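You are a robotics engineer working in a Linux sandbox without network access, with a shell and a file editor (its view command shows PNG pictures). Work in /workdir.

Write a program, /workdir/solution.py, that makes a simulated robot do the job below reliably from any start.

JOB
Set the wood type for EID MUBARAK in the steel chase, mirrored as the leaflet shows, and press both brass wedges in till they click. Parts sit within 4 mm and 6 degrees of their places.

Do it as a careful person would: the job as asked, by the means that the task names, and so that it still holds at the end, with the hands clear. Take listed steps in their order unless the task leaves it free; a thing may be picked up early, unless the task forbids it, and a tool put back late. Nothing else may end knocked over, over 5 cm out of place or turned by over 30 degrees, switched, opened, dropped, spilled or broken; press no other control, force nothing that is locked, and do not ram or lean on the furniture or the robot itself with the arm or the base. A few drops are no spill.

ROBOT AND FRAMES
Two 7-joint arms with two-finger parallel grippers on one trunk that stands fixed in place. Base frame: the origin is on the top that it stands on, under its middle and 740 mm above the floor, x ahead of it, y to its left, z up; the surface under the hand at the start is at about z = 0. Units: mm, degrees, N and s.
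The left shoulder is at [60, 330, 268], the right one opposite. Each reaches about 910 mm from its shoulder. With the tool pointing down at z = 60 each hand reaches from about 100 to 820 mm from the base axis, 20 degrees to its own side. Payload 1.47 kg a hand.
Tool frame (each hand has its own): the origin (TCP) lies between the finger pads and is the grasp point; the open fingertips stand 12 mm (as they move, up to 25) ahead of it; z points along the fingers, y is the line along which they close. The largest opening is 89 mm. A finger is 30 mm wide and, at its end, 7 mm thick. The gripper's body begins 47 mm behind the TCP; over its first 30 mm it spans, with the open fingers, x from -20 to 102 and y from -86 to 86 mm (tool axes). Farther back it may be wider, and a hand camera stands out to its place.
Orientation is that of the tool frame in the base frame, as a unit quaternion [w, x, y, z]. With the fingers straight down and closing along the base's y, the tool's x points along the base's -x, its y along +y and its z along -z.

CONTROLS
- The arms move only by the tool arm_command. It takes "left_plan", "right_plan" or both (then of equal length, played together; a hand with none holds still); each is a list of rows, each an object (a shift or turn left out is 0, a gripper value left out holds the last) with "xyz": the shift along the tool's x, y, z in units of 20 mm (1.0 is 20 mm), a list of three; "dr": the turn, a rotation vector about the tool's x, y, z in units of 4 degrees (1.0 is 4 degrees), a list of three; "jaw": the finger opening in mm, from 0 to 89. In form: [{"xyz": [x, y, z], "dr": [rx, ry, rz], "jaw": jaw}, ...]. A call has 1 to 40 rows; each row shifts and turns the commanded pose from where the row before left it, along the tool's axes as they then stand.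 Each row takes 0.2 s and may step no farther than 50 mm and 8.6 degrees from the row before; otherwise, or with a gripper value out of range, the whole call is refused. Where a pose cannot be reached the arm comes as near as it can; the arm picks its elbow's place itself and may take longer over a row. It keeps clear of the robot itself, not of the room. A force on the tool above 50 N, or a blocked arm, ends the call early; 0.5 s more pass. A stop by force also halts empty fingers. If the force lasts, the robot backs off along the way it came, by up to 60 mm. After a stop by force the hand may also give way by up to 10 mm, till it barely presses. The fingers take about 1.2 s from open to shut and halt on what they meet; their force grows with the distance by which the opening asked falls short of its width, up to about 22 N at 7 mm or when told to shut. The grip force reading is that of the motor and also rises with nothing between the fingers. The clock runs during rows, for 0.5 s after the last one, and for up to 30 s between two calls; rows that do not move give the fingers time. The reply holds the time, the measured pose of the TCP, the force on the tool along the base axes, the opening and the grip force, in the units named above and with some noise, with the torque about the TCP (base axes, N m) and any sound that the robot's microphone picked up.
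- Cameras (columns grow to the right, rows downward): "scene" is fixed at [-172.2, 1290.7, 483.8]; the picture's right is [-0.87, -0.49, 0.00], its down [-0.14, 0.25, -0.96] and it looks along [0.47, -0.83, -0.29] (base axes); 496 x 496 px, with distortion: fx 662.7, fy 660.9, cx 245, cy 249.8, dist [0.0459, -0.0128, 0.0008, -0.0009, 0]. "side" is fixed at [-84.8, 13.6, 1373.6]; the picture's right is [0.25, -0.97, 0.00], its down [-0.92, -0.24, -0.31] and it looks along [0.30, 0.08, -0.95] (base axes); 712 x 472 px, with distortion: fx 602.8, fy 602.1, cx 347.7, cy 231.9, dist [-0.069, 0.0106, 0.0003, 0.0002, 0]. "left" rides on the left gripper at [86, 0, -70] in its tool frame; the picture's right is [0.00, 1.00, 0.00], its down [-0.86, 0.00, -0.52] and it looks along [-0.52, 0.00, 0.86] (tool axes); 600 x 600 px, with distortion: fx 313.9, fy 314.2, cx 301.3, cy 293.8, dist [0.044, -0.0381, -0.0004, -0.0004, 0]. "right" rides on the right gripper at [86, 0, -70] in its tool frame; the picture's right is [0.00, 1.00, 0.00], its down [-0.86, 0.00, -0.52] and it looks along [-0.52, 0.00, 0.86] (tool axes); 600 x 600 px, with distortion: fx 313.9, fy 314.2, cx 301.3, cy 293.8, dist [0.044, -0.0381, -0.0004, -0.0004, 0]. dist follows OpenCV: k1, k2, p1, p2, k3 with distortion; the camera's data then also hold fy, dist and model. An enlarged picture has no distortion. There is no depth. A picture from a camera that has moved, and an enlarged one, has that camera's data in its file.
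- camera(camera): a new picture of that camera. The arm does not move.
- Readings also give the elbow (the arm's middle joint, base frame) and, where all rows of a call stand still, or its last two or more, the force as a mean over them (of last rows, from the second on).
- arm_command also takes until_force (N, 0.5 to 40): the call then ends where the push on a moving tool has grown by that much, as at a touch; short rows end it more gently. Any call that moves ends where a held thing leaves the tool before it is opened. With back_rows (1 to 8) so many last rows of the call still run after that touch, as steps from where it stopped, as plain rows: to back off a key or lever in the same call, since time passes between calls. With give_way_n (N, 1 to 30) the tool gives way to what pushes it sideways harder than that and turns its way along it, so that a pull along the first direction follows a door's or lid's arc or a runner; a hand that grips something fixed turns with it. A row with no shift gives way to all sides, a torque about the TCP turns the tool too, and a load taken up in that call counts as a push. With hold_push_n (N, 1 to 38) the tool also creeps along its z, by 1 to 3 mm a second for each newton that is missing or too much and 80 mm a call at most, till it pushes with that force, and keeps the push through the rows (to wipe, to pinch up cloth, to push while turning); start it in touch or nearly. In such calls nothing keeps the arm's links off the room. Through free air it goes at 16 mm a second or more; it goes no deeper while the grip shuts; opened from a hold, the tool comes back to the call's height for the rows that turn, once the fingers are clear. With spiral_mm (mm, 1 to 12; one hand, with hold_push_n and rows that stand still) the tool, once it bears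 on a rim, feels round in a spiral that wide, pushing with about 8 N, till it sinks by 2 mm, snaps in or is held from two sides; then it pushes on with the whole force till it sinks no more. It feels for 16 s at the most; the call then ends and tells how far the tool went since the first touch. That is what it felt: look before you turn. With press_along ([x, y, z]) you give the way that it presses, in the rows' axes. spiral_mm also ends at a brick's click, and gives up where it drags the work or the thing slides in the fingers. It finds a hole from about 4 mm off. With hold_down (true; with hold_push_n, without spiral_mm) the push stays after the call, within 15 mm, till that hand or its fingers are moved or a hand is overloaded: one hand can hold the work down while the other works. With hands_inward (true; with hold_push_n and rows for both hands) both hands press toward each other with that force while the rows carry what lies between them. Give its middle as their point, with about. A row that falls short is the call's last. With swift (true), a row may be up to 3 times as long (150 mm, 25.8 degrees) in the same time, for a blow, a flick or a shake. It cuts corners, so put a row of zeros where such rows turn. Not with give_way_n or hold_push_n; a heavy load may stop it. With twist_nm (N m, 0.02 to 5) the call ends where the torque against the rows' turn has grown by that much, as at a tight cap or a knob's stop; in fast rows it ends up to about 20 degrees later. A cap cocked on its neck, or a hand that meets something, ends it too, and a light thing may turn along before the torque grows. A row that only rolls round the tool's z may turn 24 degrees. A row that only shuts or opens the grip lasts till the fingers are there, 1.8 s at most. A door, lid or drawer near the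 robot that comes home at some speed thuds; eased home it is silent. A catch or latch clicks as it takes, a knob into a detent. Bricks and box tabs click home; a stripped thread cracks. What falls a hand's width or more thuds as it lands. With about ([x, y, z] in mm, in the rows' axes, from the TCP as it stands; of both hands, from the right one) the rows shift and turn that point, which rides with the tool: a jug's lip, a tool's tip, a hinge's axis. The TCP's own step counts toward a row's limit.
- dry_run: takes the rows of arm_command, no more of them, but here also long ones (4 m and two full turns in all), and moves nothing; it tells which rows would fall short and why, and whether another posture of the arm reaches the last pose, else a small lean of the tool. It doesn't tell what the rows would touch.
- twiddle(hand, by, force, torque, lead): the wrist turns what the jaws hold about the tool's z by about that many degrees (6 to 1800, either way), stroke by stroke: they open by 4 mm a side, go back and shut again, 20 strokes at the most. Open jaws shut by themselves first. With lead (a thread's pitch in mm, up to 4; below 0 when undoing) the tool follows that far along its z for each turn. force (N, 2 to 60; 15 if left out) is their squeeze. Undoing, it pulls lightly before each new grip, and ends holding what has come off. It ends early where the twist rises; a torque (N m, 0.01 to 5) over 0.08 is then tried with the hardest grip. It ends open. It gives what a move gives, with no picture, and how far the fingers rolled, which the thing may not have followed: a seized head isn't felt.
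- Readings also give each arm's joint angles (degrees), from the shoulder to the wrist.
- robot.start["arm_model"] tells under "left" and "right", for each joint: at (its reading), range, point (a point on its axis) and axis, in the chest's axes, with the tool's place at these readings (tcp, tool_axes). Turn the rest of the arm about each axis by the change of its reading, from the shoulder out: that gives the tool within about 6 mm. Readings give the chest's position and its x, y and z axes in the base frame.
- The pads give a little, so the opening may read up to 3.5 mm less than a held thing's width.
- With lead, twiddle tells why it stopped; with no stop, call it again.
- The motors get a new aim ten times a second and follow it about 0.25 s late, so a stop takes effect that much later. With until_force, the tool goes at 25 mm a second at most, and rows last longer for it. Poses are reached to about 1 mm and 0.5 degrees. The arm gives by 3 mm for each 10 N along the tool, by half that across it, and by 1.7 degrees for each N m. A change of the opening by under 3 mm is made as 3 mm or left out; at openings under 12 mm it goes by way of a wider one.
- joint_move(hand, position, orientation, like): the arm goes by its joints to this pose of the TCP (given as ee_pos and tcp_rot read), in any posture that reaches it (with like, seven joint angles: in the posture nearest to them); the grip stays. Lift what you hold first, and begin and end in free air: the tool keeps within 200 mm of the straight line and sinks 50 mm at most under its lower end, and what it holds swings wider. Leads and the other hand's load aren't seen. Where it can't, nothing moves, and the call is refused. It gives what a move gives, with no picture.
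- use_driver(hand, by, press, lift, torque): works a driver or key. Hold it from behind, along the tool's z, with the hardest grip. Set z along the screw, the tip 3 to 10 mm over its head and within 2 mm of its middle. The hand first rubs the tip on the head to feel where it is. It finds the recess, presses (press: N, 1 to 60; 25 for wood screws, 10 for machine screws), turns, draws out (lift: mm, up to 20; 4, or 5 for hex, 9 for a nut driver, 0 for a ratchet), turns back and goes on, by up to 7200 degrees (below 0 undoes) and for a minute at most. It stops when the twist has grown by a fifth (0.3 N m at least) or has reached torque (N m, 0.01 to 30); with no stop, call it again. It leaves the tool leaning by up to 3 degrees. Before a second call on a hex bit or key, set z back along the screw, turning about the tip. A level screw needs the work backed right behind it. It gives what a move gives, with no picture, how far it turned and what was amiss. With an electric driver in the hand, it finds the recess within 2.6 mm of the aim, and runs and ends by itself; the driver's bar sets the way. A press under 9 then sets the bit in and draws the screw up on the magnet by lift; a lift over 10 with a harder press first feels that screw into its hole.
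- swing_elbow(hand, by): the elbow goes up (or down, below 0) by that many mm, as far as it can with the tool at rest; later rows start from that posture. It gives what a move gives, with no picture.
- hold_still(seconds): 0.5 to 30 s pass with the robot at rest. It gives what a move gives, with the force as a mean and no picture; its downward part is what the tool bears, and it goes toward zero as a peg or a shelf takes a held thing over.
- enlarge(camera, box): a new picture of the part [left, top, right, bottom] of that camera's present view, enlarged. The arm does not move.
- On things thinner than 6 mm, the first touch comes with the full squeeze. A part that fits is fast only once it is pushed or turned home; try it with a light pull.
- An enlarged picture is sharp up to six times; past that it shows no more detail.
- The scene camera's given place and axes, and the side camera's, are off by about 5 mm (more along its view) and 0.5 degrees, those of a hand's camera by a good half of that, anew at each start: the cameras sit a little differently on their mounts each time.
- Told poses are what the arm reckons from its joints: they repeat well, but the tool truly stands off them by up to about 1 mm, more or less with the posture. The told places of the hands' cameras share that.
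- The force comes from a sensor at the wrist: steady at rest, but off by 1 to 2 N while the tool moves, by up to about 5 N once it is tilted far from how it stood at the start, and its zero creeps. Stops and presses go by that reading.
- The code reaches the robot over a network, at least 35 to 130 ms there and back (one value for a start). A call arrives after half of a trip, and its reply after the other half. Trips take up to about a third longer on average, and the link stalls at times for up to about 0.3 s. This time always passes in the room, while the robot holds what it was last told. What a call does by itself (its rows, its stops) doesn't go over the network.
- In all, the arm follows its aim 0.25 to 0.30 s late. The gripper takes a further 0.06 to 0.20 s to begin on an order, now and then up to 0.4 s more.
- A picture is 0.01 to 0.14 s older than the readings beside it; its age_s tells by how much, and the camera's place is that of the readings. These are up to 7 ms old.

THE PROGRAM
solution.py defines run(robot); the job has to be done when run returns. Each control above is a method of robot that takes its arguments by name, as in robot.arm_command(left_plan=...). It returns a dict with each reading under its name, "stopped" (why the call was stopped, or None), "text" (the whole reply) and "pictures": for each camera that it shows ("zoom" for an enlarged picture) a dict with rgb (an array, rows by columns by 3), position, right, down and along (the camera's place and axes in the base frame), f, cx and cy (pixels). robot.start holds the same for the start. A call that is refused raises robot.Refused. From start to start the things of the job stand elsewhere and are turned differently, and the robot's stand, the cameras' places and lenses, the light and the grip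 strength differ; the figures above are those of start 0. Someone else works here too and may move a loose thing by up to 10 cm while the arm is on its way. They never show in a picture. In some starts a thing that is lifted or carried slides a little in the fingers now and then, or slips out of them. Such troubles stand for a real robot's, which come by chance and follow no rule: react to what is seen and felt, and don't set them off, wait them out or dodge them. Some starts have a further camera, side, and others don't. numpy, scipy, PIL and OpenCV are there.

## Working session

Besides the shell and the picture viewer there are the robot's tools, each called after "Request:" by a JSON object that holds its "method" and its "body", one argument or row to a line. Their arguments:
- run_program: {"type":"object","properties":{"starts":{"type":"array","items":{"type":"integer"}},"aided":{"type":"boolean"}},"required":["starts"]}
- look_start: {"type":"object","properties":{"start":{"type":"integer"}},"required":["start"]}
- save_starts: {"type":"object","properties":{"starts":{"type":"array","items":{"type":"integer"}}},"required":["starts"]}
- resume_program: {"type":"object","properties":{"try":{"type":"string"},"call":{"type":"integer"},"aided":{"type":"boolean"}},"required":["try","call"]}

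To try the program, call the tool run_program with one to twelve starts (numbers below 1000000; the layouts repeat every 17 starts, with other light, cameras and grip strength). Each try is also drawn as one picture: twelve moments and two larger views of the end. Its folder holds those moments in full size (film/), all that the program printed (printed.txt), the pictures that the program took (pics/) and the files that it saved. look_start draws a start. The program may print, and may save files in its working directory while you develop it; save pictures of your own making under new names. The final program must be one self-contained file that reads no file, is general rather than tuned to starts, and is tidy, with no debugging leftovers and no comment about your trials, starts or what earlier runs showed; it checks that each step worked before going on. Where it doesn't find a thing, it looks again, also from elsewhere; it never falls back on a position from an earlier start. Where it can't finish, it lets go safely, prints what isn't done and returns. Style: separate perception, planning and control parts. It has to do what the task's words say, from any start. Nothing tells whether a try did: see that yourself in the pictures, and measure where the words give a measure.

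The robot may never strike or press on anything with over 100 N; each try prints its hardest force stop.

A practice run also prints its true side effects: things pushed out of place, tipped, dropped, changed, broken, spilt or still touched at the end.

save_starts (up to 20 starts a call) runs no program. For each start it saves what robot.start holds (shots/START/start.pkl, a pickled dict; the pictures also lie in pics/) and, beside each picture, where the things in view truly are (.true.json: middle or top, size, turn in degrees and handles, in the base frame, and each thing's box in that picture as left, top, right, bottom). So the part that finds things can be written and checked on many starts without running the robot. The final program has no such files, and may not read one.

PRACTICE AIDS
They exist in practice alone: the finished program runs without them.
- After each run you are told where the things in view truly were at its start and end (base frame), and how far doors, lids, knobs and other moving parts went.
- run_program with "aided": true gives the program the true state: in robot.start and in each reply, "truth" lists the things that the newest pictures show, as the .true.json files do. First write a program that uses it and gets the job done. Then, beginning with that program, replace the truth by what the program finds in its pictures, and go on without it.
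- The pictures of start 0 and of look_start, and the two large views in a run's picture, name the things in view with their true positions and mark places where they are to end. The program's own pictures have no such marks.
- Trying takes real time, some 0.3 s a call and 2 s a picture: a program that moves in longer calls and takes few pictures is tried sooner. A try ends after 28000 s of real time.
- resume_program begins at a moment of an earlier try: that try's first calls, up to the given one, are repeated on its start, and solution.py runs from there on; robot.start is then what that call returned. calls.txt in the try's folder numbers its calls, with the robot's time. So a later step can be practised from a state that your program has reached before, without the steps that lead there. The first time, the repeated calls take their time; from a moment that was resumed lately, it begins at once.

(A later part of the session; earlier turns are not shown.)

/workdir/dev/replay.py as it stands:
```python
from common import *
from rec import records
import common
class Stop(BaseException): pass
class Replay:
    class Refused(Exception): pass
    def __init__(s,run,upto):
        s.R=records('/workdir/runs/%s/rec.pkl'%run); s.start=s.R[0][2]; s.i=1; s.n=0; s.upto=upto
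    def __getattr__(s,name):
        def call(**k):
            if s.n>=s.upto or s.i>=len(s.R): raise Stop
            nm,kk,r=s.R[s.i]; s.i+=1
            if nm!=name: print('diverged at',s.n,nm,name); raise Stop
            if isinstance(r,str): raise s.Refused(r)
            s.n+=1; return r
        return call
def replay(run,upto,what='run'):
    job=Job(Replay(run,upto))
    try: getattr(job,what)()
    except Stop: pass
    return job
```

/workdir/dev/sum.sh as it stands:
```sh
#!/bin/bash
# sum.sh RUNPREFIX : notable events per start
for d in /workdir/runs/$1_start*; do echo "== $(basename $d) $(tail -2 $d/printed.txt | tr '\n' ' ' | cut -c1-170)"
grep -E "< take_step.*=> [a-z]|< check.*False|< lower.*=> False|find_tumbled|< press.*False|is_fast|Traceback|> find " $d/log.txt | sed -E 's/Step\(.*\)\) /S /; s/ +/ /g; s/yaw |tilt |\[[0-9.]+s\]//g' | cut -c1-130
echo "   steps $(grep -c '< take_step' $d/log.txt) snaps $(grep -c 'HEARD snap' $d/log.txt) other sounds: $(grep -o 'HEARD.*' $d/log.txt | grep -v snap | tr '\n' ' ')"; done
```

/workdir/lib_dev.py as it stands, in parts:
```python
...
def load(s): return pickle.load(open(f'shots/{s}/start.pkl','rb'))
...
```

```bash
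cd /workdir; cat dev/st.py; cat > /tmp/q.py <<'E'
import sys,pickle,zlib
f=open('runs/027_start52/rec.pkl','rb'); n=0; items=[]
while True:
    try: items.append(pickle.loads(zlib.decompress(pickle.load(f))))
    except EOFError: break
items=[i for i in items if not isinstance(i[2],str)]
for n in (64,65,66,67,125,126,127,128):
    name,k,r=items[n]
    print(n,name,{a:b for a,b in k.items() if 'plan' not in a}, r['text'][:900].replace('\n',' | '))
    print([a for a in r])
E
python3 /tmp/q.py
```

```text
# state of an old run at a call, in the current code's classes
import sys,importlib.util; sys.path.insert(0,'/workdir/dev')
from data import *
from replay import Replay,Stop
def state(run,n):
    spec=importlib.util.spec_from_file_location('old','/workdir/runs/%s/solution.py'%run); old=importlib.util.module_from_spec(spec); spec.loader.exec_module(old)
    R=Replay(run,n); oj=old.Job(R)
    try: oj.run()
    except (Stop,old.CannotFinish): pass
    job=Job(R); S,O=job.scene,oj.scene
    S.leaflet,S.chase,S.boards,S.table_points,S.last_seen,S.bumps=O.leaflet,O.chase,O.boards,O.table_points,O.last_seen,O.bumps
    for p in O.parts:
        q=Part(p.kind,p.pose,p.sure); q.held,q.felt=p.held,p.felt; q.slot=next((SLOTS[k] for k,s in enumerate(old.SLOTS) if s is p.slot),None); S.parts.append(q)
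    job.hands.note(oj.hands.reply); job.hands.aims,job.hands.mounts=oj.hands.aims,oj.hands.mounts
    return job
64 arm_command {'until_force': 6.0} t: 94.5 | left_ee_pos: [356.9, 78.5, 50.4] | left_tcp_rot: [0.009, -0.69, 0.723, 0.007] | left_contact_force: [0.0, 0.6, -0.3] | left_torque: [-0.07, 0.05, -0.01] | left_opening: 34.0 | left_gripper_force: 25.4 | left_joint angles: [39.7, 4.9, 0.9, 145.0, -2.4, 30.7, -50.1] | left_elbow: [118.9, 280.0, 555.9] | right_ee_pos: [121.2, -675.4, 326.3] | right_tcp_rot: [-0.001, 0.962, 0.272, 0.001] | right_contact_force: [0.3, 0.0, 0.3] | right_torque: [0.0, 0.05, 0.0] | right_opening: 88.7 | right_gripper_force: 0.1 | right_joint angles: [-81.6, -24.9, 1.3, 124.8, 0.6, 80.2, -112.0] | right_elbow: [50.1, -255.1, 555.8] | left joints allow a turn about the tool's z of: [120.0, -230.0] | chest position: [-0.2, 0.1, 268.2] | chest axes: [[1.0, 0.0, 0.0], [0.0, 1.0, 0.0], [0.0, 0.0, 1.0]] | stopped in row 13 (left hand): the force on the tool changed by as much as was asked; the commanded pose now lies on the row's line, as far along 
['stopped', 'text', 't', 'left_ee_pos', 'left_tcp_rot', 'left_contact_force', 'left_torque', 'left_opening', 'left_gripper_force', 'left_joint angles', 'left_elbow', 'right_ee_pos', 'right_tcp_rot', 'right_contact_force', 'right_torque', 'right_opening', 'right_gripper_force', 'right_joint angles', 'right_elbow', "left joints allow a turn about the tool's z of", 'chest position', 'chest axes', 'stopped in row 13 (left hand)', 'pictures']
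65 arm_command {'until_force': 14.0} t: 97.5 | left_ee_pos: [357.1, 77.9, 44.4] | left_tcp_rot: [0.008, -0.69, 0.724, 0.006] | left_contact_force: [-1.4, 1.6, 4.7] | left_torque: [-0.09, 0.11, 0.0] | left_opening: 34.0 | left_gripper_force: 25.1 | left_joint angles: [39.6, 6.0, 1.0, 145.0, -2.1, 29.7, -50.3] | left_elbow: [123.0, 277.0, 553.9] | right_ee_pos: [121.2, -675.4, 326.3] | right_tcp_rot: [-0.001, 0.962, 0.272, 0.001] | right_contact_force: [0.4, 0.0, 0.3] | right_torque: [-0.01, 0.06, 0.0] | right_opening: 88.7 | right_gripper_force: 0.1 | right_joint angles: [-81.6, -24.9, 1.3, 124.8, 0.6, 80.2, -112.0] | right_elbow: [50.1, -255.1, 555.8] | left joints allow a turn about the tool's z of: [130.0, -230.0] | chest position: [-0.2, 0.1, 268.2] | chest axes: [[1.0, 0.0, 0.0001], [0.0, 1.0, 0.0], [-0.0001, 0.0, 1.0]]
['stopped', 'text', 't', 'left_ee_pos', 'left_tcp_rot', 'left_contact_force', 'left_torque', 'left_opening', 'left_gripper_force', 'left_joint angles', 'left_elbow', 'right_ee_pos', 'right_tcp_rot', 'right_contact_force', 'right_torque', 'right_opening', 'right_gripper_force', 'right_joint angles', 'right_elbow', "left joints allow a turn about the tool's z of", 'chest position', 'chest axes', 'pictures']
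66 arm_command {'until_force': 14.0} t: 98.9 | left_ee_pos: [357.2, 77.7, 44.2] | left_tcp_rot: [0.006, -0.69, 0.724, 0.006] | left_contact_force: [-2.5, 1.6, 8.9] | left_torque: [-0.16, 0.2, 0.01] | left_opening: 34.0 | left_gripper_force: 25.7 | left_joint angles: [39.5, 6.0, 1.0, 145.0, -1.8, 29.6, -50.7] | left_elbow: [123.0, 277.0, 553.9] | right_ee_pos: [121.2, -675.4, 326.3] | right_tcp_rot: [-0.001, 0.962, 0.272, 0.001] | right_contact_force: [0.3, 0.0, 0.2] | right_torque: [-0.01, 0.05, -0.01] | right_opening: 88.7 | right_gripper_force: 0.0 | right_joint angles: [-81.6, -24.9, 1.3, 124.8, 0.6, 80.2, -112.0] | right_elbow: [50.1, -255.1, 555.8] | left joints allow a turn about the tool's z of: [130.0, -230.0] | chest position: [-0.2, 0.1, 268.2] | chest axes: [[1.0, 0.0, 0.0001], [0.0, 1.0, 0.0], [-0.0001, 0.0, 1.0]]
['stopped', 'text', 't', 'left_ee_pos', 'left_tcp_rot', 'left_contact_force', 'left_torque', 'left_opening', 'left_gripper_force', 'left_joint angles', 'left_elbow', 'right_ee_pos', 'right_tcp_rot', 'right_contact_force', 'right_torque', 'right_opening', 'right_gripper_force', 'right_joint angles', 'right_elbow', "left joints allow a turn about the tool's z of", 'chest position', 'chest axes', 'pictures']
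67 arm_command {'until_force': 5.0} t: 100.4 | left_ee_pos: [357.3, 76.9, 44.4] | left_tcp_rot: [0.007, -0.691, 0.723, 0.008] | left_contact_force: [-0.7, 0.1, 0.5] | left_torque: [-0.08, 0.01, -0.01] | left_opening: 34.0 | left_gripper_force: 25.0 | left_joint angles: [39.6, 6.2, 1.1, 144.7, -2.0, 30.0, -50.2] | left_elbow: [123.8, 275.9, 554.0] | right_ee_pos: [121.2, -675.4, 326.3] | right_tcp_rot: [-0.001, 0.962, 0.272, 0.001] | right_contact_force: [0.4, 0.0, 0.3] | right_torque: [-0.01, 0.06, -0.01] | right_opening: 88.7 | right_gripper_force: 0.1 | right_joint angles: [-81.6, -24.9, 1.3, 124.8, 0.6, 80.2, -112.0] | right_elbow: [50.1, -255.1, 555.8] | left joints allow a turn about the tool's z of: [130.0, -230.0] | chest position: [-0.2, 0.1, 268.2] | chest axes: [[1.0, 0.0, 0.0], [0.0, 1.0, 0.0], [0.0, 0.0, 1.0]] | stopped in row 4 (left hand): the force on the tool changed by as much as was asked; the commanded pose now lies on the row's line, as far a
['stopped', 'text', 't', 'left_ee_pos', 'left_tcp_rot', 'left_contact_force', 'left_torque', 'left_opening', 'left_gripper_force', 'left_joint angles', 'left_elbow', 'right_ee_pos', 'right_tcp_rot', 'right_contact_force', 'right_torque', 'right_opening', 'right_gripper_force', 'right_joint angles', 'right_elbow', "left joints allow a turn about the tool's z of", 'chest position', 'chest axes', 'stopped in row 4 (left hand)', 'pictures']
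125 arm_command {'until_force': 14.0} t: 175.7 | left_ee_pos: [357.5, 79.8, 44.6] | left_tcp_rot: [0.009, -0.693, 0.72, 0.005] | left_contact_force: [-4.8, 0.7, 5.3] | left_torque: [-0.12, 0.07, -0.03] | left_opening: 34.0 | left_gripper_force: 25.9 | left_joint angles: [35.5, 5.7, 4.7, 145.4, -3.2, 29.3, -49.2] | left_elbow: [124.1, 278.8, 553.9] | right_ee_pos: [121.2, -675.4, 326.3] | right_tcp_rot: [-0.001, 0.962, 0.272, 0.001] | right_contact_force: [0.2, 0.0, 0.3] | right_torque: [0.0, 0.03, -0.01] | right_opening: 88.7 | right_gripper_force: 0.0 | right_joint angles: [-81.5, -24.9, 1.3, 124.8, 0.6, 80.2, -112.0] | right_elbow: [50.1, -255.1, 555.8] | left joints allow a turn about the tool's z of: [130.0, -230.0] | chest position: [-0.2, 0.1, 268.2] | chest axes: [[1.0, 0.0, 0.0001], [0.0, 1.0, 0.0], [-0.0001, 0.0, 1.0]]
['stopped', 'text', 't', 'left_ee_pos', 'left_tcp_rot', 'left_contact_force', 'left_torque', 'left_opening', 'left_gripper_force', 'left_joint angles', 'left_elbow', 'right_ee_pos', 'right_tcp_rot', 'right_contact_force', 'right_torque', 'right_opening', 'right_gripper_force', 'right_joint angles', 'right_elbow', "left joints allow a turn about the tool's z of", 'chest position', 'chest axes', 'pictures']
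126 arm_command {'until_force': 5.0} t: 177.2 | left_ee_pos: [357.7, 79.2, 44.8] | left_tcp_rot: [0.009, -0.694, 0.72, 0.007] | left_contact_force: [-3.5, 0.2, 3.5] | left_torque: [-0.04, 0.1, -0.05] | left_opening: 34.0 | left_gripper_force: 25.7 | left_joint angles: [35.6, 5.9, 4.8, 145.1, -3.3, 29.8, -48.9] | left_elbow: [124.1, 278.8, 553.9] | right_ee_pos: [121.2, -675.4, 326.3] | right_tcp_rot: [-0.001, 0.962, 0.272, 0.001] | right_contact_force: [0.3, 0.0, 0.2] | right_torque: [0.0, 0.06, -0.01] | right_opening: 88.7 | right_gripper_force: 0.0 | right_joint angles: [-81.5, -24.9, 1.3, 124.8, 0.6, 80.2, -112.0] | right_elbow: [50.1, -255.1, 555.8] | left joints allow a turn about the tool's z of: [130.0, -230.0] | chest position: [-0.2, 0.1, 268.2] | chest axes: [[1.0, 0.0, 0.0], [0.0, 1.0, 0.0], [0.0, 0.0, 1.0]] | stopped in row 4 (left hand): the force on the tool changed by as much as was asked; the commanded pose now lies on the row's line, as far along
['stopped', 'text', 't', 'left_ee_pos', 'left_tcp_rot', 'left_contact_force', 'left_torque', 'left_opening', 'left_gripper_force', 'left_joint angles', 'left_elbow', 'right_ee_pos', 'right_tcp_rot', 'right_contact_force', 'right_torque', 'right_opening', 'right_gripper_force', 'right_joint angles', 'right_elbow', "left joints allow a turn about the tool's z of", 'chest position', 'chest axes', 'stopped in row 4 (left hand)', 'pictures']
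127 arm_command {} t: 178.6 | left_ee_pos: [357.6, 79.1, 44.8] | left_tcp_rot: [0.01, -0.695, 0.719, 0.007] | left_contact_force: [0.2, -0.1, 0.0] | left_mean force: [-0.01, -0.11, 0.14] | left_torque: [0.01, 0.03, -0.01] | left_opening: 42.2 | left_gripper_force: 0.0 | left_joint angles: [35.6, 5.9, 4.7, 145.1, -3.4, 29.8, -48.6] | left_elbow: [124.1, 278.8, 553.9] | right_ee_pos: [121.2, -675.4, 326.3] | right_tcp_rot: [-0.001, 0.962, 0.272, 0.001] | right_contact_force: [0.1, 0.1, 0.3] | right_mean force: [0.21, 0.04, 0.27] | right_torque: [-0.01, 0.03, -0.01] | right_opening: 88.7 | right_gripper_force: 0.1 | right_joint angles: [-81.5, -24.9, 1.3, 124.8, 0.6, 80.2, -112.0] | right_elbow: [50.1, -255.1, 555.8] | left joints allow a turn about the tool's z of: [130.0, -230.0] | chest position: [-0.2, 0.1, 268.2] | chest axes: [[1.0, 0.0, 0.0], [0.0, 1.0, 0.0], [0.0, 0.0, 1.0]]
['stopped', 'text', 't', 'left_ee_pos', 'left_tcp_rot', 'left_contact_force', 'left_mean force', 'left_torque', 'left_opening', 'left_gripper_force', 'left_joint angles', 'left_elbow', 'right_ee_pos', 'right_tcp_rot', 'right_contact_force', 'right_mean force', 'right_torque', 'right_opening', 'right_gripper_force', 'right_joint angles', 'right_elbow', "left joints allow a turn about the tool's z of", 'chest position', 'chest axes', 'pictures']
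128 arm_command {} t: 179.8 | left_ee_pos: [357.7, 79.5, 106.6] | left_tcp_rot: [0.008, -0.695, 0.719, 0.003] | left_contact_force: [-0.5, 0.4, -0.5] | left_torque: [-0.05, -0.08, -0.01] | left_opening: 42.2 | left_gripper_force: 0.0 | left_joint angles: [35.2, -3.8, 5.3, 143.3, -1.0, 40.7, -50.7] | left_elbow: [84.0, 307.1, 564.0] | right_ee_pos: [121.3, -675.4, 326.3] | right_tcp_rot: [-0.001, 0.962, 0.272, 0.001] | right_contact_force: [0.3, 0.1, 0.4] | right_torque: [-0.01, 0.05, -0.01] | right_opening: 88.7 | right_gripper_force: 0.0 | right_joint angles: [-81.5, -24.8, 1.3, 124.8, 0.6, 80.2, -112.0] | right_elbow: [50.1, -255.1, 555.8] | left joints allow a turn about the tool's z of: [120.0, -220.0] | chest position: [-0.2, 0.1, 268.2] | chest axes: [[1.0, 0.0, 0.0], [0.0, 1.0, 0.0], [0.0, 0.0, 1.0]]
['stopped', 'text', 't', 'left_ee_pos', 'left_tcp_rot', 'left_contact_force', 'left_torque', 'left_opening', 'left_gripper_force', 'left_joint angles', 'left_elbow', 'right_ee_pos', 'right_tcp_rot', 'right_contact_force', 'right_torque', 'right_opening', 'right_gripper_force', 'right_joint angles', 'right_elbow', "left joints allow a turn about the tool's z of", 'chest position', 'chest axes', 'pictures']
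```

```bash
cd /workdir; cat >> /tmp/q.py <<'E'
print(items[126][2]['stopped'])
for n in (124,125,126,128,131,136):
    name,k,r=items[n]
    import numpy as np
    rows=k['left_plan']; print(n, np.round(np.sum([x.get('xyz',[0,0,0]) for x in rows],0)*20,2), len(rows), r['left_ee_pos'])
E
python3 /tmp/q.py | tail -8; cat dev/slides.py
```

```text
['stopped', 'text', 't', 'left_ee_pos', 'left_tcp_rot', 'left_contact_force', 'left_torque', 'left_opening', 'left_gripper_force', 'left_joint angles', 'left_elbow', 'right_ee_pos', 'right_tcp_rot', 'right_contact_force', 'right_torque', 'right_opening', 'right_gripper_force', 'right_joint angles', 'right_elbow', "left joints allow a turn about the tool's z of", 'chest position', 'chest axes', 'pictures']
stopped in row 4 (left hand): the force on the tool changed by as much as was asked; the commanded pose now lies on the row's line, as far along as the tool got
124 [-0.33 -0.05 43.78] 13 [357.5, 79.0, 51.7]
125 [0.19 0.06 8.94] 13 [357.5, 79.8, 44.6]
126 [ 3.77 -0.01 -0.09] 4 [357.7, 79.2, 44.8]
128 [ -1.45  -0.15 -63.98] 3 [357.7, 79.5, 106.6]
131 [-1.39  0.84 -8.41] 1 [357.0, 81.1, 114.7]
136 [-0.27 -0.   72.46] 3 [357.7, 81.4, 42.3]
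import re,sys,glob,numpy as np
tot=0;stopped=0;rows=[]
for f in sorted(sum([glob.glob('runs/%s_start*/log.txt'%r) for r in sys.argv[1:]],[])):
    L=open(f).read().split('\n'); out=[]
    for i,l in enumerate(L):
        if '< lower' in l and 'final=True' in l and '=> True' in l and 'wedge' not in l:
            arms=[x for x in L[max(0,i-8):i] if '. arm' in x or '. joi' in x]
            P=[np.array(eval(re.search(r'(\[[^\]]*\]) o=',a).group(1))) for a in arms[-2:]]
            F=[eval(re.search(r'F (\[[^\]]*\])',a).group(1)) for a in arms[-2:]]
            kind=re.search(r'< lower (\w+)',l).group(1)
            mis=next((x for x in L[i:i+60] if '< misfit '+kind+'(' in x and 'slot:'+kind in x),'')
            m=re.search(r'=> \[(\[.*\]) ([0-9.]+)\]',mis)
            d=np.linalg.norm((P[1]-P[0])[:2]); s='STOP' in arms[-1]
            o=eval(m.group(1)) if m else [np.nan]*3
            out.append('%s:%.1f%s(%.1f,%.1f)'%(kind[:2],d,'!' if s else '',o[0],o[2]))
    print(f[5:16],' '.join(out))
```

```bash
cd /workdir; cat > /tmp/q2.py <<'E'
import sys,pickle,zlib,glob,re,collections
C=collections.Counter(); K=collections.Counter()
for p in sorted(glob.glob('runs/02[0-8]_start*/rec.pkl')):
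    f=open(p,'rb')
    while True:
        try: name,k,r=pickle.loads(zlib.decompress(pickle.load(f)))
        except EOFError: break
        if isinstance(r,str) or name=='start': continue
        if r.get('stopped'): C[name+': '+re.sub(r'[-0-9.]+','N',r['stopped'])[:260].replace('right','left')]+=1
        for a in r:
            if not re.match(r'(left|right)_|t$|text|stopped|pictures|chest|(left|right) joints',a): K[name+': '+re.sub(r'[-0-9.]+','N',a+' = '+str(r[a]))[:230].replace('right','left')]+=1
for c,n in C.most_common(): print(n,c)
print()
for c,n in K.most_common(25): print(n,c)
E
time python3 /tmp/q2.py
```

```text
257 arm_command: stopped in row N (left hand): the force on the tool changed by as much as was asked; the commanded pose now lies on the row's line, as far along as the tool got
16 arm_command: stopped in row N (left hand): the held thing left the tool; the commanded pose is now the measured one
4 arm_command: stopped in row N (left hand): it sank and bears again, or is held from two sides; the commanded pose is now the measured one
1 joint_move: stopped (left hand): the held thing left the tool; the commanded pose is now the measured one

2687 enlarge: N times; it has an f, cx and cy of its own = 
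1360 dry_run: every row is in reach = 
953 camera: taken = 
65 arm_command: heard = snap
39 dry_run: left hand would fall short = row N (row N: the arm would meet the other arm; short by N mm and N degrees; no clear posture reaches the last pose from here; it does with the tool turned by [N, N, N] degrees about the base axes)
9 dry_run: left hand would fall short = row N (row N: the arm would meet the robot's body; short by N mm and N degrees; another posture of the arm reaches the last pose)
7 dry_run: left hand would fall short = row N (row N: the arm would meet the robot's body; short by N mm and N degrees; no clear posture reaches the last pose from here; it does with the tool turned by [N, N, N] degrees about the base axes)
4 arm_command: the left tool went since the first touch = [N, N, N]
3 arm_command: left hand out of reach, approached as far as the arm can = row N (row N: the arm would meet the other arm; short by N mm and N degrees)
2 dry_run: left hand would fall short = row N, N (row N: the arm would meet the robot's body; short by N mm and N degrees; another posture of the arm reaches the last pose)
2 dry_run: left hand would fall short = row N, N, N (row N: the arm would meet the robot's body; short by N mm and N degrees; another posture of the arm reaches the last pose)
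2 joint_move: heard = thud
1 dry_run: left hand would fall short = row N, N, N (row N: the arm would meet the robot's body; short by N mm and N degrees; no clear posture reaches the last pose from here)
1 dry_run: left hand would fall short = row N, N (row N: the arm would meet the robot's body; short by N mm and N degrees; no clear posture reaches the last pose from here; it does with the tool turned by [N, N, N] degrees about the base ax
1 dry_run: left hand would fall short = row N (row N: the arm would meet the robot's body; short by N mm and N degrees; no clear posture reaches the last pose from here)
1 dry_run: left hand would fall short = row N, N, N, N, N (row N: the arm would meet the robot's body; short by N mm and N degrees; another posture of the arm reaches the last pose)
1 dry_run: left hand would fall short = row N, N, N (row N: the arm would meet the robot's body; short by N mm and N degrees; no clear posture reaches the last pose from here; it does with the tool turned by [N, N, N] degrees about the base
real	0m20.702s
user	0m19.263s
sys	0m1.508s
```

```bash
cd /workdir; sed -n 1,60p src/20_arm.py; grep -n "def between" -A12 src/*.py; cat dev/ed.py; cat dev/mock.py | head -150
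```

```text
# ======================================================================================
# Planning
# ======================================================================================

# ---- The arms ----

FULL_OPENING = 88.8
FINGER_HALF_WIDTH = 15.0
# Balls (x, y, z, radius) round a gripper's body and camera in its tool frame, and round the mast.
BODY_BALLS = np.array([(0, -32, -66, 24), (0, 0, -66, 24), (0, 32, -66, 24), (0, -22, -100, 34), (0, 22, -100, 34),
                       (0, 0, -140, 44), (0, 0, -190, 44), (88, 0, -74, 20), (56, 0, -100, 14),
                       (-48, 0, -112, 22), (-48, 0, -135, 22)], float)
MAST_BALLS = np.array([(0, 0, 15, 52), (0, 0, 60, 48), (45, 0, 88, 38), (-70, 0, 88, 42)]
                      + [(5 - 0.36 * z, 0, 100 + z, 34) for z in range(0, 600, 40)] + [(-230, 0, 780, 150)], float)


def tip_reach(opening):
    """How far the fingertips stand ahead of the TCP."""
    return np.sqrt(55 ** 2 - ((opening - 18) / 2) ** 2) - 29.5


def finger_balls(opening):
    """Balls round the two fingers and their links; the tips are drawn by points."""
    face, tip, edge = opening / 2, tip_reach(opening), FINGER_HALF_WIDTH
    one = [(x, face + y, tip, 0) for x in np.linspace(-edge, edge, 9) for y in (0, 7)]
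    one += [(x, face + y, tip - z, 0) for x in (-edge, edge) for y in (0, 7) for z in (5, 10, 16, 24)]
    one += [(x, face + 10, tip - z, 4) for x in (-4, 4) for z in (12, 20, 28)]
    one += [(0, face + 10, tip - 42, 15), (0, face + 20, tip - 58, 14), (0, 56 + face / 3, -52, 16)]
    return np.vstack([one, np.array(one) * (1, -1, 1, 1)])


def hand_boxes(tool, opening):
    """Boxes round what of a hand hides things from its camera."""
    face, tip = opening / 2, tip_reach(opening)
    boxes = [Box(shift(0, 0, -100), np.array([23, 58, 54]))]
    for side in (-1, 1):
        link = shift(0, side * (face + 7), tip - 44) @ turn(X, side * 25) @ shift(z=-28)
        boxes += [Box(shift(0, side * (face + 3.6), tip - 22), np.array([16, 4.1, 21])),
                  Box(shift(0, side * (face + 8), tip - 32), np.array([10, 5, 19])),
                  Box(link, np.array([15, 10, 32]))]
    return [Box(tool @ box.pose, box.half) for box in boxes]


def placed_balls(poses, balls):
    """The balls as they stand at each of the poses."""
    centres = balls[:, :3] @ poses[..., :3, :3].swapaxes(-1, -2) + poses[..., None, :3, 3]
    return np.concatenate([centres, np.broadcast_to(balls[:, 3:], centres.shape[:-1] + (1,))], -1)


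def spin(axes, angles):
    return Rotation.from_rotvec(axes * np.asarray(angles)[..., None], degrees=True).as_matrix()


def turned(rotations, vectors):
    return (rotations @ vectors[..., None])[..., 0]


def swings_for(axis, a, b, product):
src/21_space.py:9:def between(start, end, step=25.0, long_way=False):
src/21_space.py-10-    """Poses from the start (left out) to the end, on a straight line."""
src/21_space.py-11-    twist = turn_vector(end @ inverse(start))
src/21_space.py-12-    half = np.radians(np.linalg.norm(twist)) / 2
src/21_space.py-13-    yaw = 2 * np.degrees(np.arctan2(np.sin(half) * unit(twist)[2], np.cos(half)))
src/21_space.py-14-    lean = turn_vector(turn(Z, -yaw) @ end @ inverse(start))
src/21_space.py-15-    yaw -= 360 * np.sign(yaw) * long_way
src/21_space.py-16-    count = int(np.ceil(max(distance(start, end) / step, np.hypot(yaw, np.linalg.norm(lean)) / 8, 1e-3)))
src/21_space.py-17-    parts = np.arange(1, count + 1) / count
src/21_space.py-18-    poses = np.repeat(start[None], count, 0)
src/21_space.py-19-    poses[:, :3, :3] = spin(Z, parts * yaw) @ spin(lean, parts) @ start[:3, :3]
src/21_space.py-20-    poses[:, :3, 3] += np.outer(parts, end[:3, 3] - start[:3, 3])
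src/21_space.py-21-    return poses
def rep(p,*pairs):
    p='/workdir/src/'+p if '/' not in p else p; s=open(p).read()
    for a,b in zip(pairs[::2],pairs[1::2]):
        if isinstance(a,tuple):
            i=s.index(a[0]); j=s.index(a[1],i+1) if a[1] else len(s); s=s[:i]+b+s[j:]
        else:
            assert s.count(a)==1,(s.count(a),a); s=s.replace(a,b)
    open(p,'w').write(s)
import sys,pickle,time,os; sys.path[:0]=['/workdir','/workdir/dev']
import mk
_f='/tmp/solw%d.py'%os.getpid(); open(_f,'w').write(mk.source(['/workdir/dev/wrap.py'])); sys.path.insert(0,'/tmp')
solw=__import__('solw%d'%os.getpid()); globals().update({k:v for k,v in vars(solw).items() if not k.startswith('__')})
from lib_dev import load,truth,wr
np.set_printoptions(suppress=True,precision=2,linewidth=200)
def kind_of(n):
    w=n.split()
    return 'wedge' if 'wedge' in n else 'chase' if 'chase' in n else 'board' if 'board' in n else 'leaflet' if 'leaflet' in n else w[1].upper() if w[0]=='letter' else w[0]
def tpose(t):
    k=kind_of(t['name']); c=t['centre']
    if k in('chase','board'): return flat(c[0],c[1],0,t['yaw']+90*(k=='board' and t['size'][0]<t['size'][1]))
    if k=='wedge':
        p=flat(c[0],c[1],0,t['yaw'])@turn(Y,-t['tilt'])
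    else: p=flat(c[0],c[1],0,t['yaw'])@turn(Y,t['tilt'])
    return shift(z=max(t['foot_top_z'][0],0)-lowest(k,p))@p
TEX={}
for k,o in GLYPHS.items():
    c=np.zeros((400,400),np.uint8); cv2.fillPoly(c,[np.int32((np.array(p)[:,::-1]+20)*10*16) for p in o],1,shift=4); TEX[k]=c
from scipy.spatial import ConvexHull
WPL=np.unique(np.round(ConvexHull(WEDGE_CORNERS).equations,5),axis=0)
def box_planes(c,h): return np.array([(*(s*np.eye(3)[k]),-(s*c[k]+h[k])) for k in range(3) for s in(1,-1)])
class Refused(Exception): pass
class Mock:
    Refused=Refused
    def __init__(s,layout,seed=0,slip=0,moves=0):
        s.rng=np.random.default_rng(seed+layout*1000); st=load(layout); s.st=st; s.slip,s.moves=slip,moves
        s.arms={h:Arm(st,h) for h in SIDES}; s.q={h:np.array(st[h+'_joint angles']) for h in SIDES}; s.open={h:88.8 for h in SIDES}
        s.aim={h:s.arms[h].forward(s.q[h])[0] for h in SIDES}; s.t=0; s.held={}; s.events=[]; s.snapped=[]
        T=truth(layout); s.parts=[Part(kind_of(t['name']),tpose(t)) for t in T if kind_of(t['name']) in HALF]
        s.chase=[tpose(t) for t in T if kind_of(t['name'])=='chase'][0]; s.boards=[tpose(t) for t in T if kind_of(t['name'])=='board']
        s.leaflet=pickle.load(open('/workdir/dev/leafs.pkl','rb'))[layout]
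        for p in s.parts:
            if not s.floor(p)>lowest(p.kind,p.pose)-3: p.pose=shift(z=-lowest(p.kind,p.pose))@p.pose
        for k in HALF:
            while [p.kind for p in s.parts].count(k)<[x.kind for x in SLOTS].count(k):
                p=Part(k,flat(0,0,7.5,0)@turn(Y,-90) if k=='wedge' else flat(0,0,11.5,0)); s.parts.append(p); s.throw(p,s.chase[:3,3],400); s.events.append('made up '+k)
        s.told={h:inverse(s.aim[h])@Picture.told_pose(st['pictures'][h]) for h in SIDES}
        s.mount={h:shift(*s.rng.normal(0,2.2,3))@s.told[h]@turn(s.rng.normal(0,.17,3),1) for h in SIDES}
        s.start=dict(st); s.start['pictures']=dict(st['pictures']); 
        for h in SIDES: s.start['pictures'][h]=s.render(h)
    def throw(s,p,near,r,up=None):
        for _ in range(500):
            x=np.r_[near[:2]+s.rng.uniform(-r,r,2),0]
            l=apply(inverse(s.leaflet),x)
            if np.linalg.norm(x[:2]-near[:2])<r and l[1]<-35 and x[0]>130 and min(np.linalg.norm(x[:2]-a.shoulder[:2]) for a in s.arms.values())>110 and all(box_distance(b,x+5*Z)>28 for b in s.boxes(p)): break
        R=turn(Z,s.rng.uniform(-180,180))@(level(p.pose,upper_axis(p.pose) if up is None else up))
        p.pose=shift(*x)@R; p.pose=shift(z=-lowest(p.kind,p.pose))@p.pose
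    def boxes(s,without=None):
        return [body(p.kind,p.pose) for p in s.parts if p is not without and p not in [x[0] for x in s.held.values()]]+[Box(b@shift(z=4),BOARD_HALF) for b in s.boards]+[Box(s.chase@shift(z=7.5),CHASE_HALF)]
    def floor(s,p):
        pts=apply(p.pose,WEDGE_CORNERS) if p.kind=='wedge' else corners(body(p.kind,p.pose)); pts=pts[pts[:,2]<pts[:,2].min()+4]
        l=apply(inverse(s.chase),pts); f=0
        if (np.abs(l[:,:2])<CHASE_HALF[:2]).all(1).any():
            f=15
            for L in LINES:
                if (np.abs(l[:,0])<L.half_length+1.2).all() and (np.abs(l[:,1]-L.y)<18.8).all(): f=5+1.4*(p.kind=='wedge' and p not in s.snapped)
        for b in s.boards:
            if (np.abs(apply(inverse(b),pts)[:,:2])<BOARD_HALF[:2]).all(1).any(): f=max(f,8)
        for o in s.parts:
            if o is not p and (box_distance(body(o.kind,o.pose),pts*(1,1,0)+o.pose[2,3]*Z)<-.9).any() and o.pose[2,3]<p.pose[2,3]-2: f=max(f,corners(body(o.kind,o.pose))[:,2].max())
        return f
    def render(s,h,box=None):
        d=dict(s.st['pictures'][h]); tool=s.arms[h].forward(s.q[h])[0]; T=tool@s.told[h]; C=tool@s.mount[h]
        d.update(position=T[:3,3],right=T[:3,0],down=T[:3,1],along=T[:3,2])
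        if box is not None:
            k=600/(box[2]-box[0]); d.update(f=d['f']*k,cx=(d['cx']-box[0]+.5)*k-.5,cy=(d['cy']-box[1]+.5)*k-.5); d.pop('dist',0); d.pop('fy',0)
        d['rgb']=np.zeros((600,600,3),np.uint8); P=Picture(d,C)
        uv=grid(np.arange(600),np.arange(600))[...,::-1]; xy=(uv-P.centre)/P.focal
        if 'dist' in d:
            x0=xy
            for _ in range(3): r2=np.sum(xy**2,-1,keepdims=True); xy=x0/(1+r2*(P.dist[0]+P.dist[1]*r2))
        D=(np.dstack([xy,np.ones((600,600))])@C[:3,:3].T).astype(np.float32); e=C[:3,3]
        zb=np.where(D[...,2]<-1e-3,-e[2]/np.minimum(D[...,2],-1e-3),1e5); W=e+D*zb[...,None]
        img=np.array([165,150,115.],np.float32)*(1+.03*np.sin(W[...,0]/4))[...,None]; img[apply(inverse(s.leaflet),W)[...,1]>130]=140
        def roi(pose,half):
            c=corners(Box(pose,half))
            if ((c-e)@C[:3,2]).max()<5: return None
            if ((c-e)@C[:3,2]).min()<5: return np.s_[:,:]
            u=P.project(c); a=np.maximum(u.min(0)-12,0).astype(int); b=np.minimum(u.max(0)+12,600).astype(int)
            return np.s_[a[1]:b[1],a[0]:b[0]] if (b>a).all() else None
        def solid(pose,planes,r,col,mask=None):
            if r is None: return
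            o=apply(inverse(pose),e); dd=D[r]@pose[:3,:3]; den=dd@planes[:,:3].T; t=-(planes[:,:3]@o+planes[:,3])/np.where(np.abs(den)<1e-9,1e-9,den)
            tin=np.where(den<0,t,-1e9); k=tin.argmax(-1); tin=tin.max(-1); hit=(tin<np.where(den>=0,t,1e9).min(-1))&(tin>1)&(tin<zb[r])
            L=o+dd*tin[...,None]
            if mask is not None: hit&=mask(L)
            sh=.72+.28*(planes[:,:3]@pose[:3,:3].T@unit(np.array([.2,.15,1])))
            c=col(L[hit]) if callable(col) else np.array(col)
            img[r][hit]=c*sh[k[hit]][:,None]; zb[r][hit]=tin[hit]
        def bx(pose,c,h,col,mask=None): solid(pose,box_planes(np.array(c),np.array(h)),roi(pose@shift(*c),np.array(h)),col,mask)
        for b in s.boards: bx(b,(0,0,4),BOARD_HALF,(72,84,98))
        steel,bed=(85,88,90),(105,70,48); c=s.chase; bx(c,(0,0,2.5),(130,68,2.5),(100,105,112))
        for g in(1,-1):
            bx(c,(0,g*62.15,7.5),(130,5.85,7.5),steel); bx(c,(g*124.3,0,7.5),(5.7,68,7.5),steel); bx(c,(0,g*51.3,7.5),(118.6,5.2,7.5),bed)
            for L in LINES: bx(c,(g*(118.6+L.half_length+.5)/2,L.y,7.5),((118.6-L.half_length-.5)/2,18.2,7.5),bed)
        bx(c,(0,0,7.5),(118.6,9.9,7.5),bed)
        def paper(L):
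            v=np.ones(len(L))
            for a,b,c_,d_,sh in LEAFLET_PRINT: v[(L[:,0]>a)&(L[:,0]<b)&(L[:,2]>c_)&(L[:,2]<d_)]=sh
            return v[:,None]*np.array([215,215,208])
        bx(s.leaflet@turn(X,-30),(0,1,155),(210,1,155),paper)
        for p in s.parts:
            r=roi(p.pose,HALF[p.kind])
            if p.kind=='wedge': solid(p.pose,WPL,r,(150,115,22)); continue
            solid(p.pose,box_planes(-Z,HALF[p.kind]-Z),r,(160,130,80))
            for z in(9.9,10.4,11,11.5): solid(p.pose,box_planes(Z*z,HALF[p.kind]*(1,1,.001)),r,(35,32,32),lambda L:TEX[p.kind][tuple(np.clip((L[...,k]+20)*10,0,399).astype(int) for k in(0,1))]>0)
        o=s.open[h]; tip=tip_reach(o)
        for g in(1,-1): bx(tool,(0.7,g*(o/2+3.5),tip-21.9),(15,3.5,20),(25,25,25)); bx(tool,(0,g*(o/2+20),tip-45),(10,10,22),(20,20,20))
        bx(tool,(0,0,-100),(20,55,52),(130,130,130))
        d['rgb']=np.clip(cv2.GaussianBlur(img,(0,0),.8)+s.rng.normal(0,2,img.shape),0,255).astype(np.uint8); return d
    def reply(s,**k):
        r={'t':s.t,'stopped':None,'text':''}
        for h in SIDES:
            T=s.arms[h].forward(s.q[h])[0]; r.update({h+'_ee_pos':np.round(T[:3,3],1).tolist(),h+'_tcp_rot':np.roll(Rotation.from_matrix(T[:3,:3]).as_quat(),1).tolist(),h+'_opening':round(s.open[h],1),h+'_joint angles':s.q[h].tolist(),h+'_contact_force':[0,0,0],h+'_gripper_force':0})
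        r.update(k); return r
    def event(s,*a): s.events.append(' '.join(map(str,a))); log('!!!! MOCK',*map(str,a))
    def place(s,h,q):
        s.q[h]=q; T=s.arms[h].forward(q)[0]; o=SIDES[1-SIDES.index(h)]
        if h in s.held: p,rel=s.held[h]; p.pose=T@rel
        ob=np.vstack([s.arms[o].column,s.arms[o].balls(s.q[o]),placed_balls(s.arms[o].forward(s.q[o])[0],BODY_BALLS),MAST_BALLS])
        sp=Space(s.arms[h],[(b,0) for b,_ in backdrop(s.leaflet)],s.boxes(),ob,s.open[h])
        a,b=sp.hand_slack(T[None])[0],sp.arm_slack(q)
        return min(a+1.8,b+15)
    def poses(s,h,rows):
        T=s.aim[h]
        for r in rows:
            x,d=np.array(r.get('xyz',(0,0,0)))*20.,np.array(r.get('dr',(0,0,0)))*4.
            if np.linalg.norm(x)>50.01 or np.linalg.norm(d)>8.61: raise Refused('row too long')
            T=T@shift(*x)@turn(d,1); yield T
    def dry_run(s,**k):
        (n,rows),=k.items(); h=n[:-5]
        return {'text':''} if s.arms[h].follow(s.q[h][None],list(s.poses(h,rows)))[1][0] else {h+' hand would fall short':1,'text':'short'}
    def jaw(s,h,o):
        T=s.arms[h].forward(s.q[h])[0]; s.t+=abs(o-s.open[h])/70
        if h in s.held:
            if o>s.open[h]:
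                p,_=s.held.pop(h); up=upper_axis(p.pose); p.pose=shift(*p.pose[:3,3])@level(p.pose,up); p.pose=shift(z=s.floor(p)-lowest(p.kind,p.pose))@p.pose; s.open[h]=o
            return
        if o<s.open[h]:
            for p in s.parts:
                rel=inverse(T)@p.pose; k=np.abs(rel[1,:3]).argmax(); w=2*HALF[p.kind][k]
                if abs(rel[0,3])<22 and abs(rel[1,3])<s.open[h]/2 and -8<rel[2,3]<tip_reach(w)+14 and o<w:
                    log('     mock grip',p.kind,'off',rel[1,3],'angle',float(np.degrees(np.arccos(min(1,abs(rel[1,k]))))))
                    ax=rel[:3,k]*np.sign(rel[1,k]); hinge=unit(np.cross(ax,Y)); rel=shift(rel[0,3],0,rel[2,3])@turn(hinge,swing(hinge,ax,Y))@pose_of(axes=rel[:3,:3])
                    s.held[h]=(p,rel); s.open[h]=w-.5; s.will=s.rng.random()<s.slip; return
        s.open[h]=o
    def trouble(s,h):
        if h in s.held and s.will and s.held[h][0].pose[2,3]>40 and s.rng.random()<.15:
            p,rel=s.held[h]; s.will=False
```

```bash
cd /workdir; dev/sum.sh 027
```

```text
== 027_start44 Done: the type is set and both wedges are pressed home. sim 533 s, real 811 s, 373 calls 
 39 41.4 > find fn
 317 448.6 < take_step K(158.2 250.3 11.6 56.9 0.0) S => unreachable  
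 324 461.0 < take_step K(157.5 248.7 11.6 56.7 0.0) S => missed  
   steps 18 snaps 2 other sounds: 
== 027_start45 Done: the type is set and both wedges are pressed home. sim 576 s, real 934 s, 377 calls 
 36 42.1 > find fn
   steps 17 snaps 2 other sounds: 
== 027_start46 Done: the type is set and both wedges are pressed home. sim 520 s, real 768 s, 379 calls 
 32 42.8 > find fn
 118 160.8 < lower star(491.7 459.8 58.1 -44.7 0.6) S (491.6 460.7 43.7 -44.5 178.8) => False  
 122 164.1 < take_step star(491.7 459.8 58.1 -44.7 0.6) S => lost  
 129 173.5 < take_step star(492.4 463.3 16.5 -44.5 0.0) S => missed  
 235 318.1 < take_step B(435.9 94.0 60.5 -15.2 0.0) S => lost  
   steps 19 snaps 2 other sounds: 
== 027_start47 Done: the type is set and both wedges are pressed home. sim 623 s, real 905 s, 414 calls 
 32 35.0 > find fn
 78 99.8 < take_step I(586.1 -63.9 11.5 155.0 0.0) S => missed  
 216 306.8 < take_step wedge(372.3 252.6 15.4 -89.9 0.0) S => elsewhere  
   steps 20 snaps 2 other sounds: 
== 027_start48 Done: the type is set and both wedges are pressed home. sim 660 s, real 1015 s, 448 calls 
 33 33.3 > find fn
 69 88.8 > find fn None
   steps 19 snaps 2 other sounds: 
== 027_start49 Done: the type is set and both wedges are pressed home. sim 687 s, real 987 s, 432 calls 
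 28 32.0 > find fn
 90 136.0 < take_step D(133.9 224.7 11.6 123.7 0.0) S => unreachable  
 274 442.2 < take_step R(411.8 502.8 15.9 -15.3 16.8) S => elsewhere  
 367 585.6 < take_step wedge(160.6 78.8 59.6 -67.1 1.1) S => lost  
 399 639.9 < take_step wedge(160.8 79.8 11.1 -12.4 0.1) S => missed  
   steps 22 snaps 2 other sounds: 
== 027_start50 Not finished: the wedge could not be set (not in its place: wedge, M, U, B, A, R, A, K, wedge; wedges pressed home: 0 of 2). sim 292 s, real 502 s, 175 calls 
 29 32.6 > find fn
 168 232.0 < take_step wedge(544.0 256.3 10.9 89.5 0.7) S => missed  
   steps 8 snaps 0 other sounds: 
== 027_start51 Done: the type is set and both wedges are pressed home. sim 620 s, real 1009 s, 398 calls 
 28 29.5 > find fn
   steps 18 snaps 2 other sounds: 
== 027_start52 Done: the type is set and both wedges are pressed home. sim 856 s, real 1264 s, 558 calls 
 33 42.6 > find fn
 137 189.8 < take_step E(357.4 73.8 18.4 -92.0 0.4) S => missed  
 143 197.2 < take_step E(357.6 74.7 16.6 -92.0 0.0) S => missed  
 149 205.0 < take_step E(357.5 75.1 16.7 -92.0 0.0) S => missed  
 181 247.4 < take_step I(371.8 109.4 59.1 -127.0 0.7) S => lost  
 184 250.7 < find_tumbled pic I [371.8, 109.4, 59.1] 108 => None  
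 264 392.5 < take_step I(447.3 -20.2 19.5 -92.5 0.0) S => missed  
 345 525.1 < take_step wedge(357.9 154.8 54.5 -121.8 89.9) S => lost  
   steps 29 snaps 2 other sounds: 
== 027_start53 Done: the type is set and both wedges are pressed home. sim 635 s, real 1025 s, 408 calls 
 30 32.1 > find fn
   steps 19 snaps 2 other sounds: 
== 027_start54 Done: the type is set and both wedges are pressed home. sim 567 s, real 871 s, 396 calls 
 32 39.0 > find fn
 247 352.4 < take_step B(305.5 -28.2 22.8 -88.2 0.5) S => lost  
 277 397.4 < take_step A(281.1 -199.3 19.6 -38.1 0.0) S => missed  
   steps 20 snaps 2 other sounds: 
== 027_start55 Done: the type is set and both wedges are pressed home. sim 566 s, real 891 s, 369 calls 
 31 34.5 > find fn
 271 411.4 < take_step A(258.5 -329.0 17.1 -120.3 16.4) S => elsewhere  
   steps 17 snaps 2 other sounds: 
```

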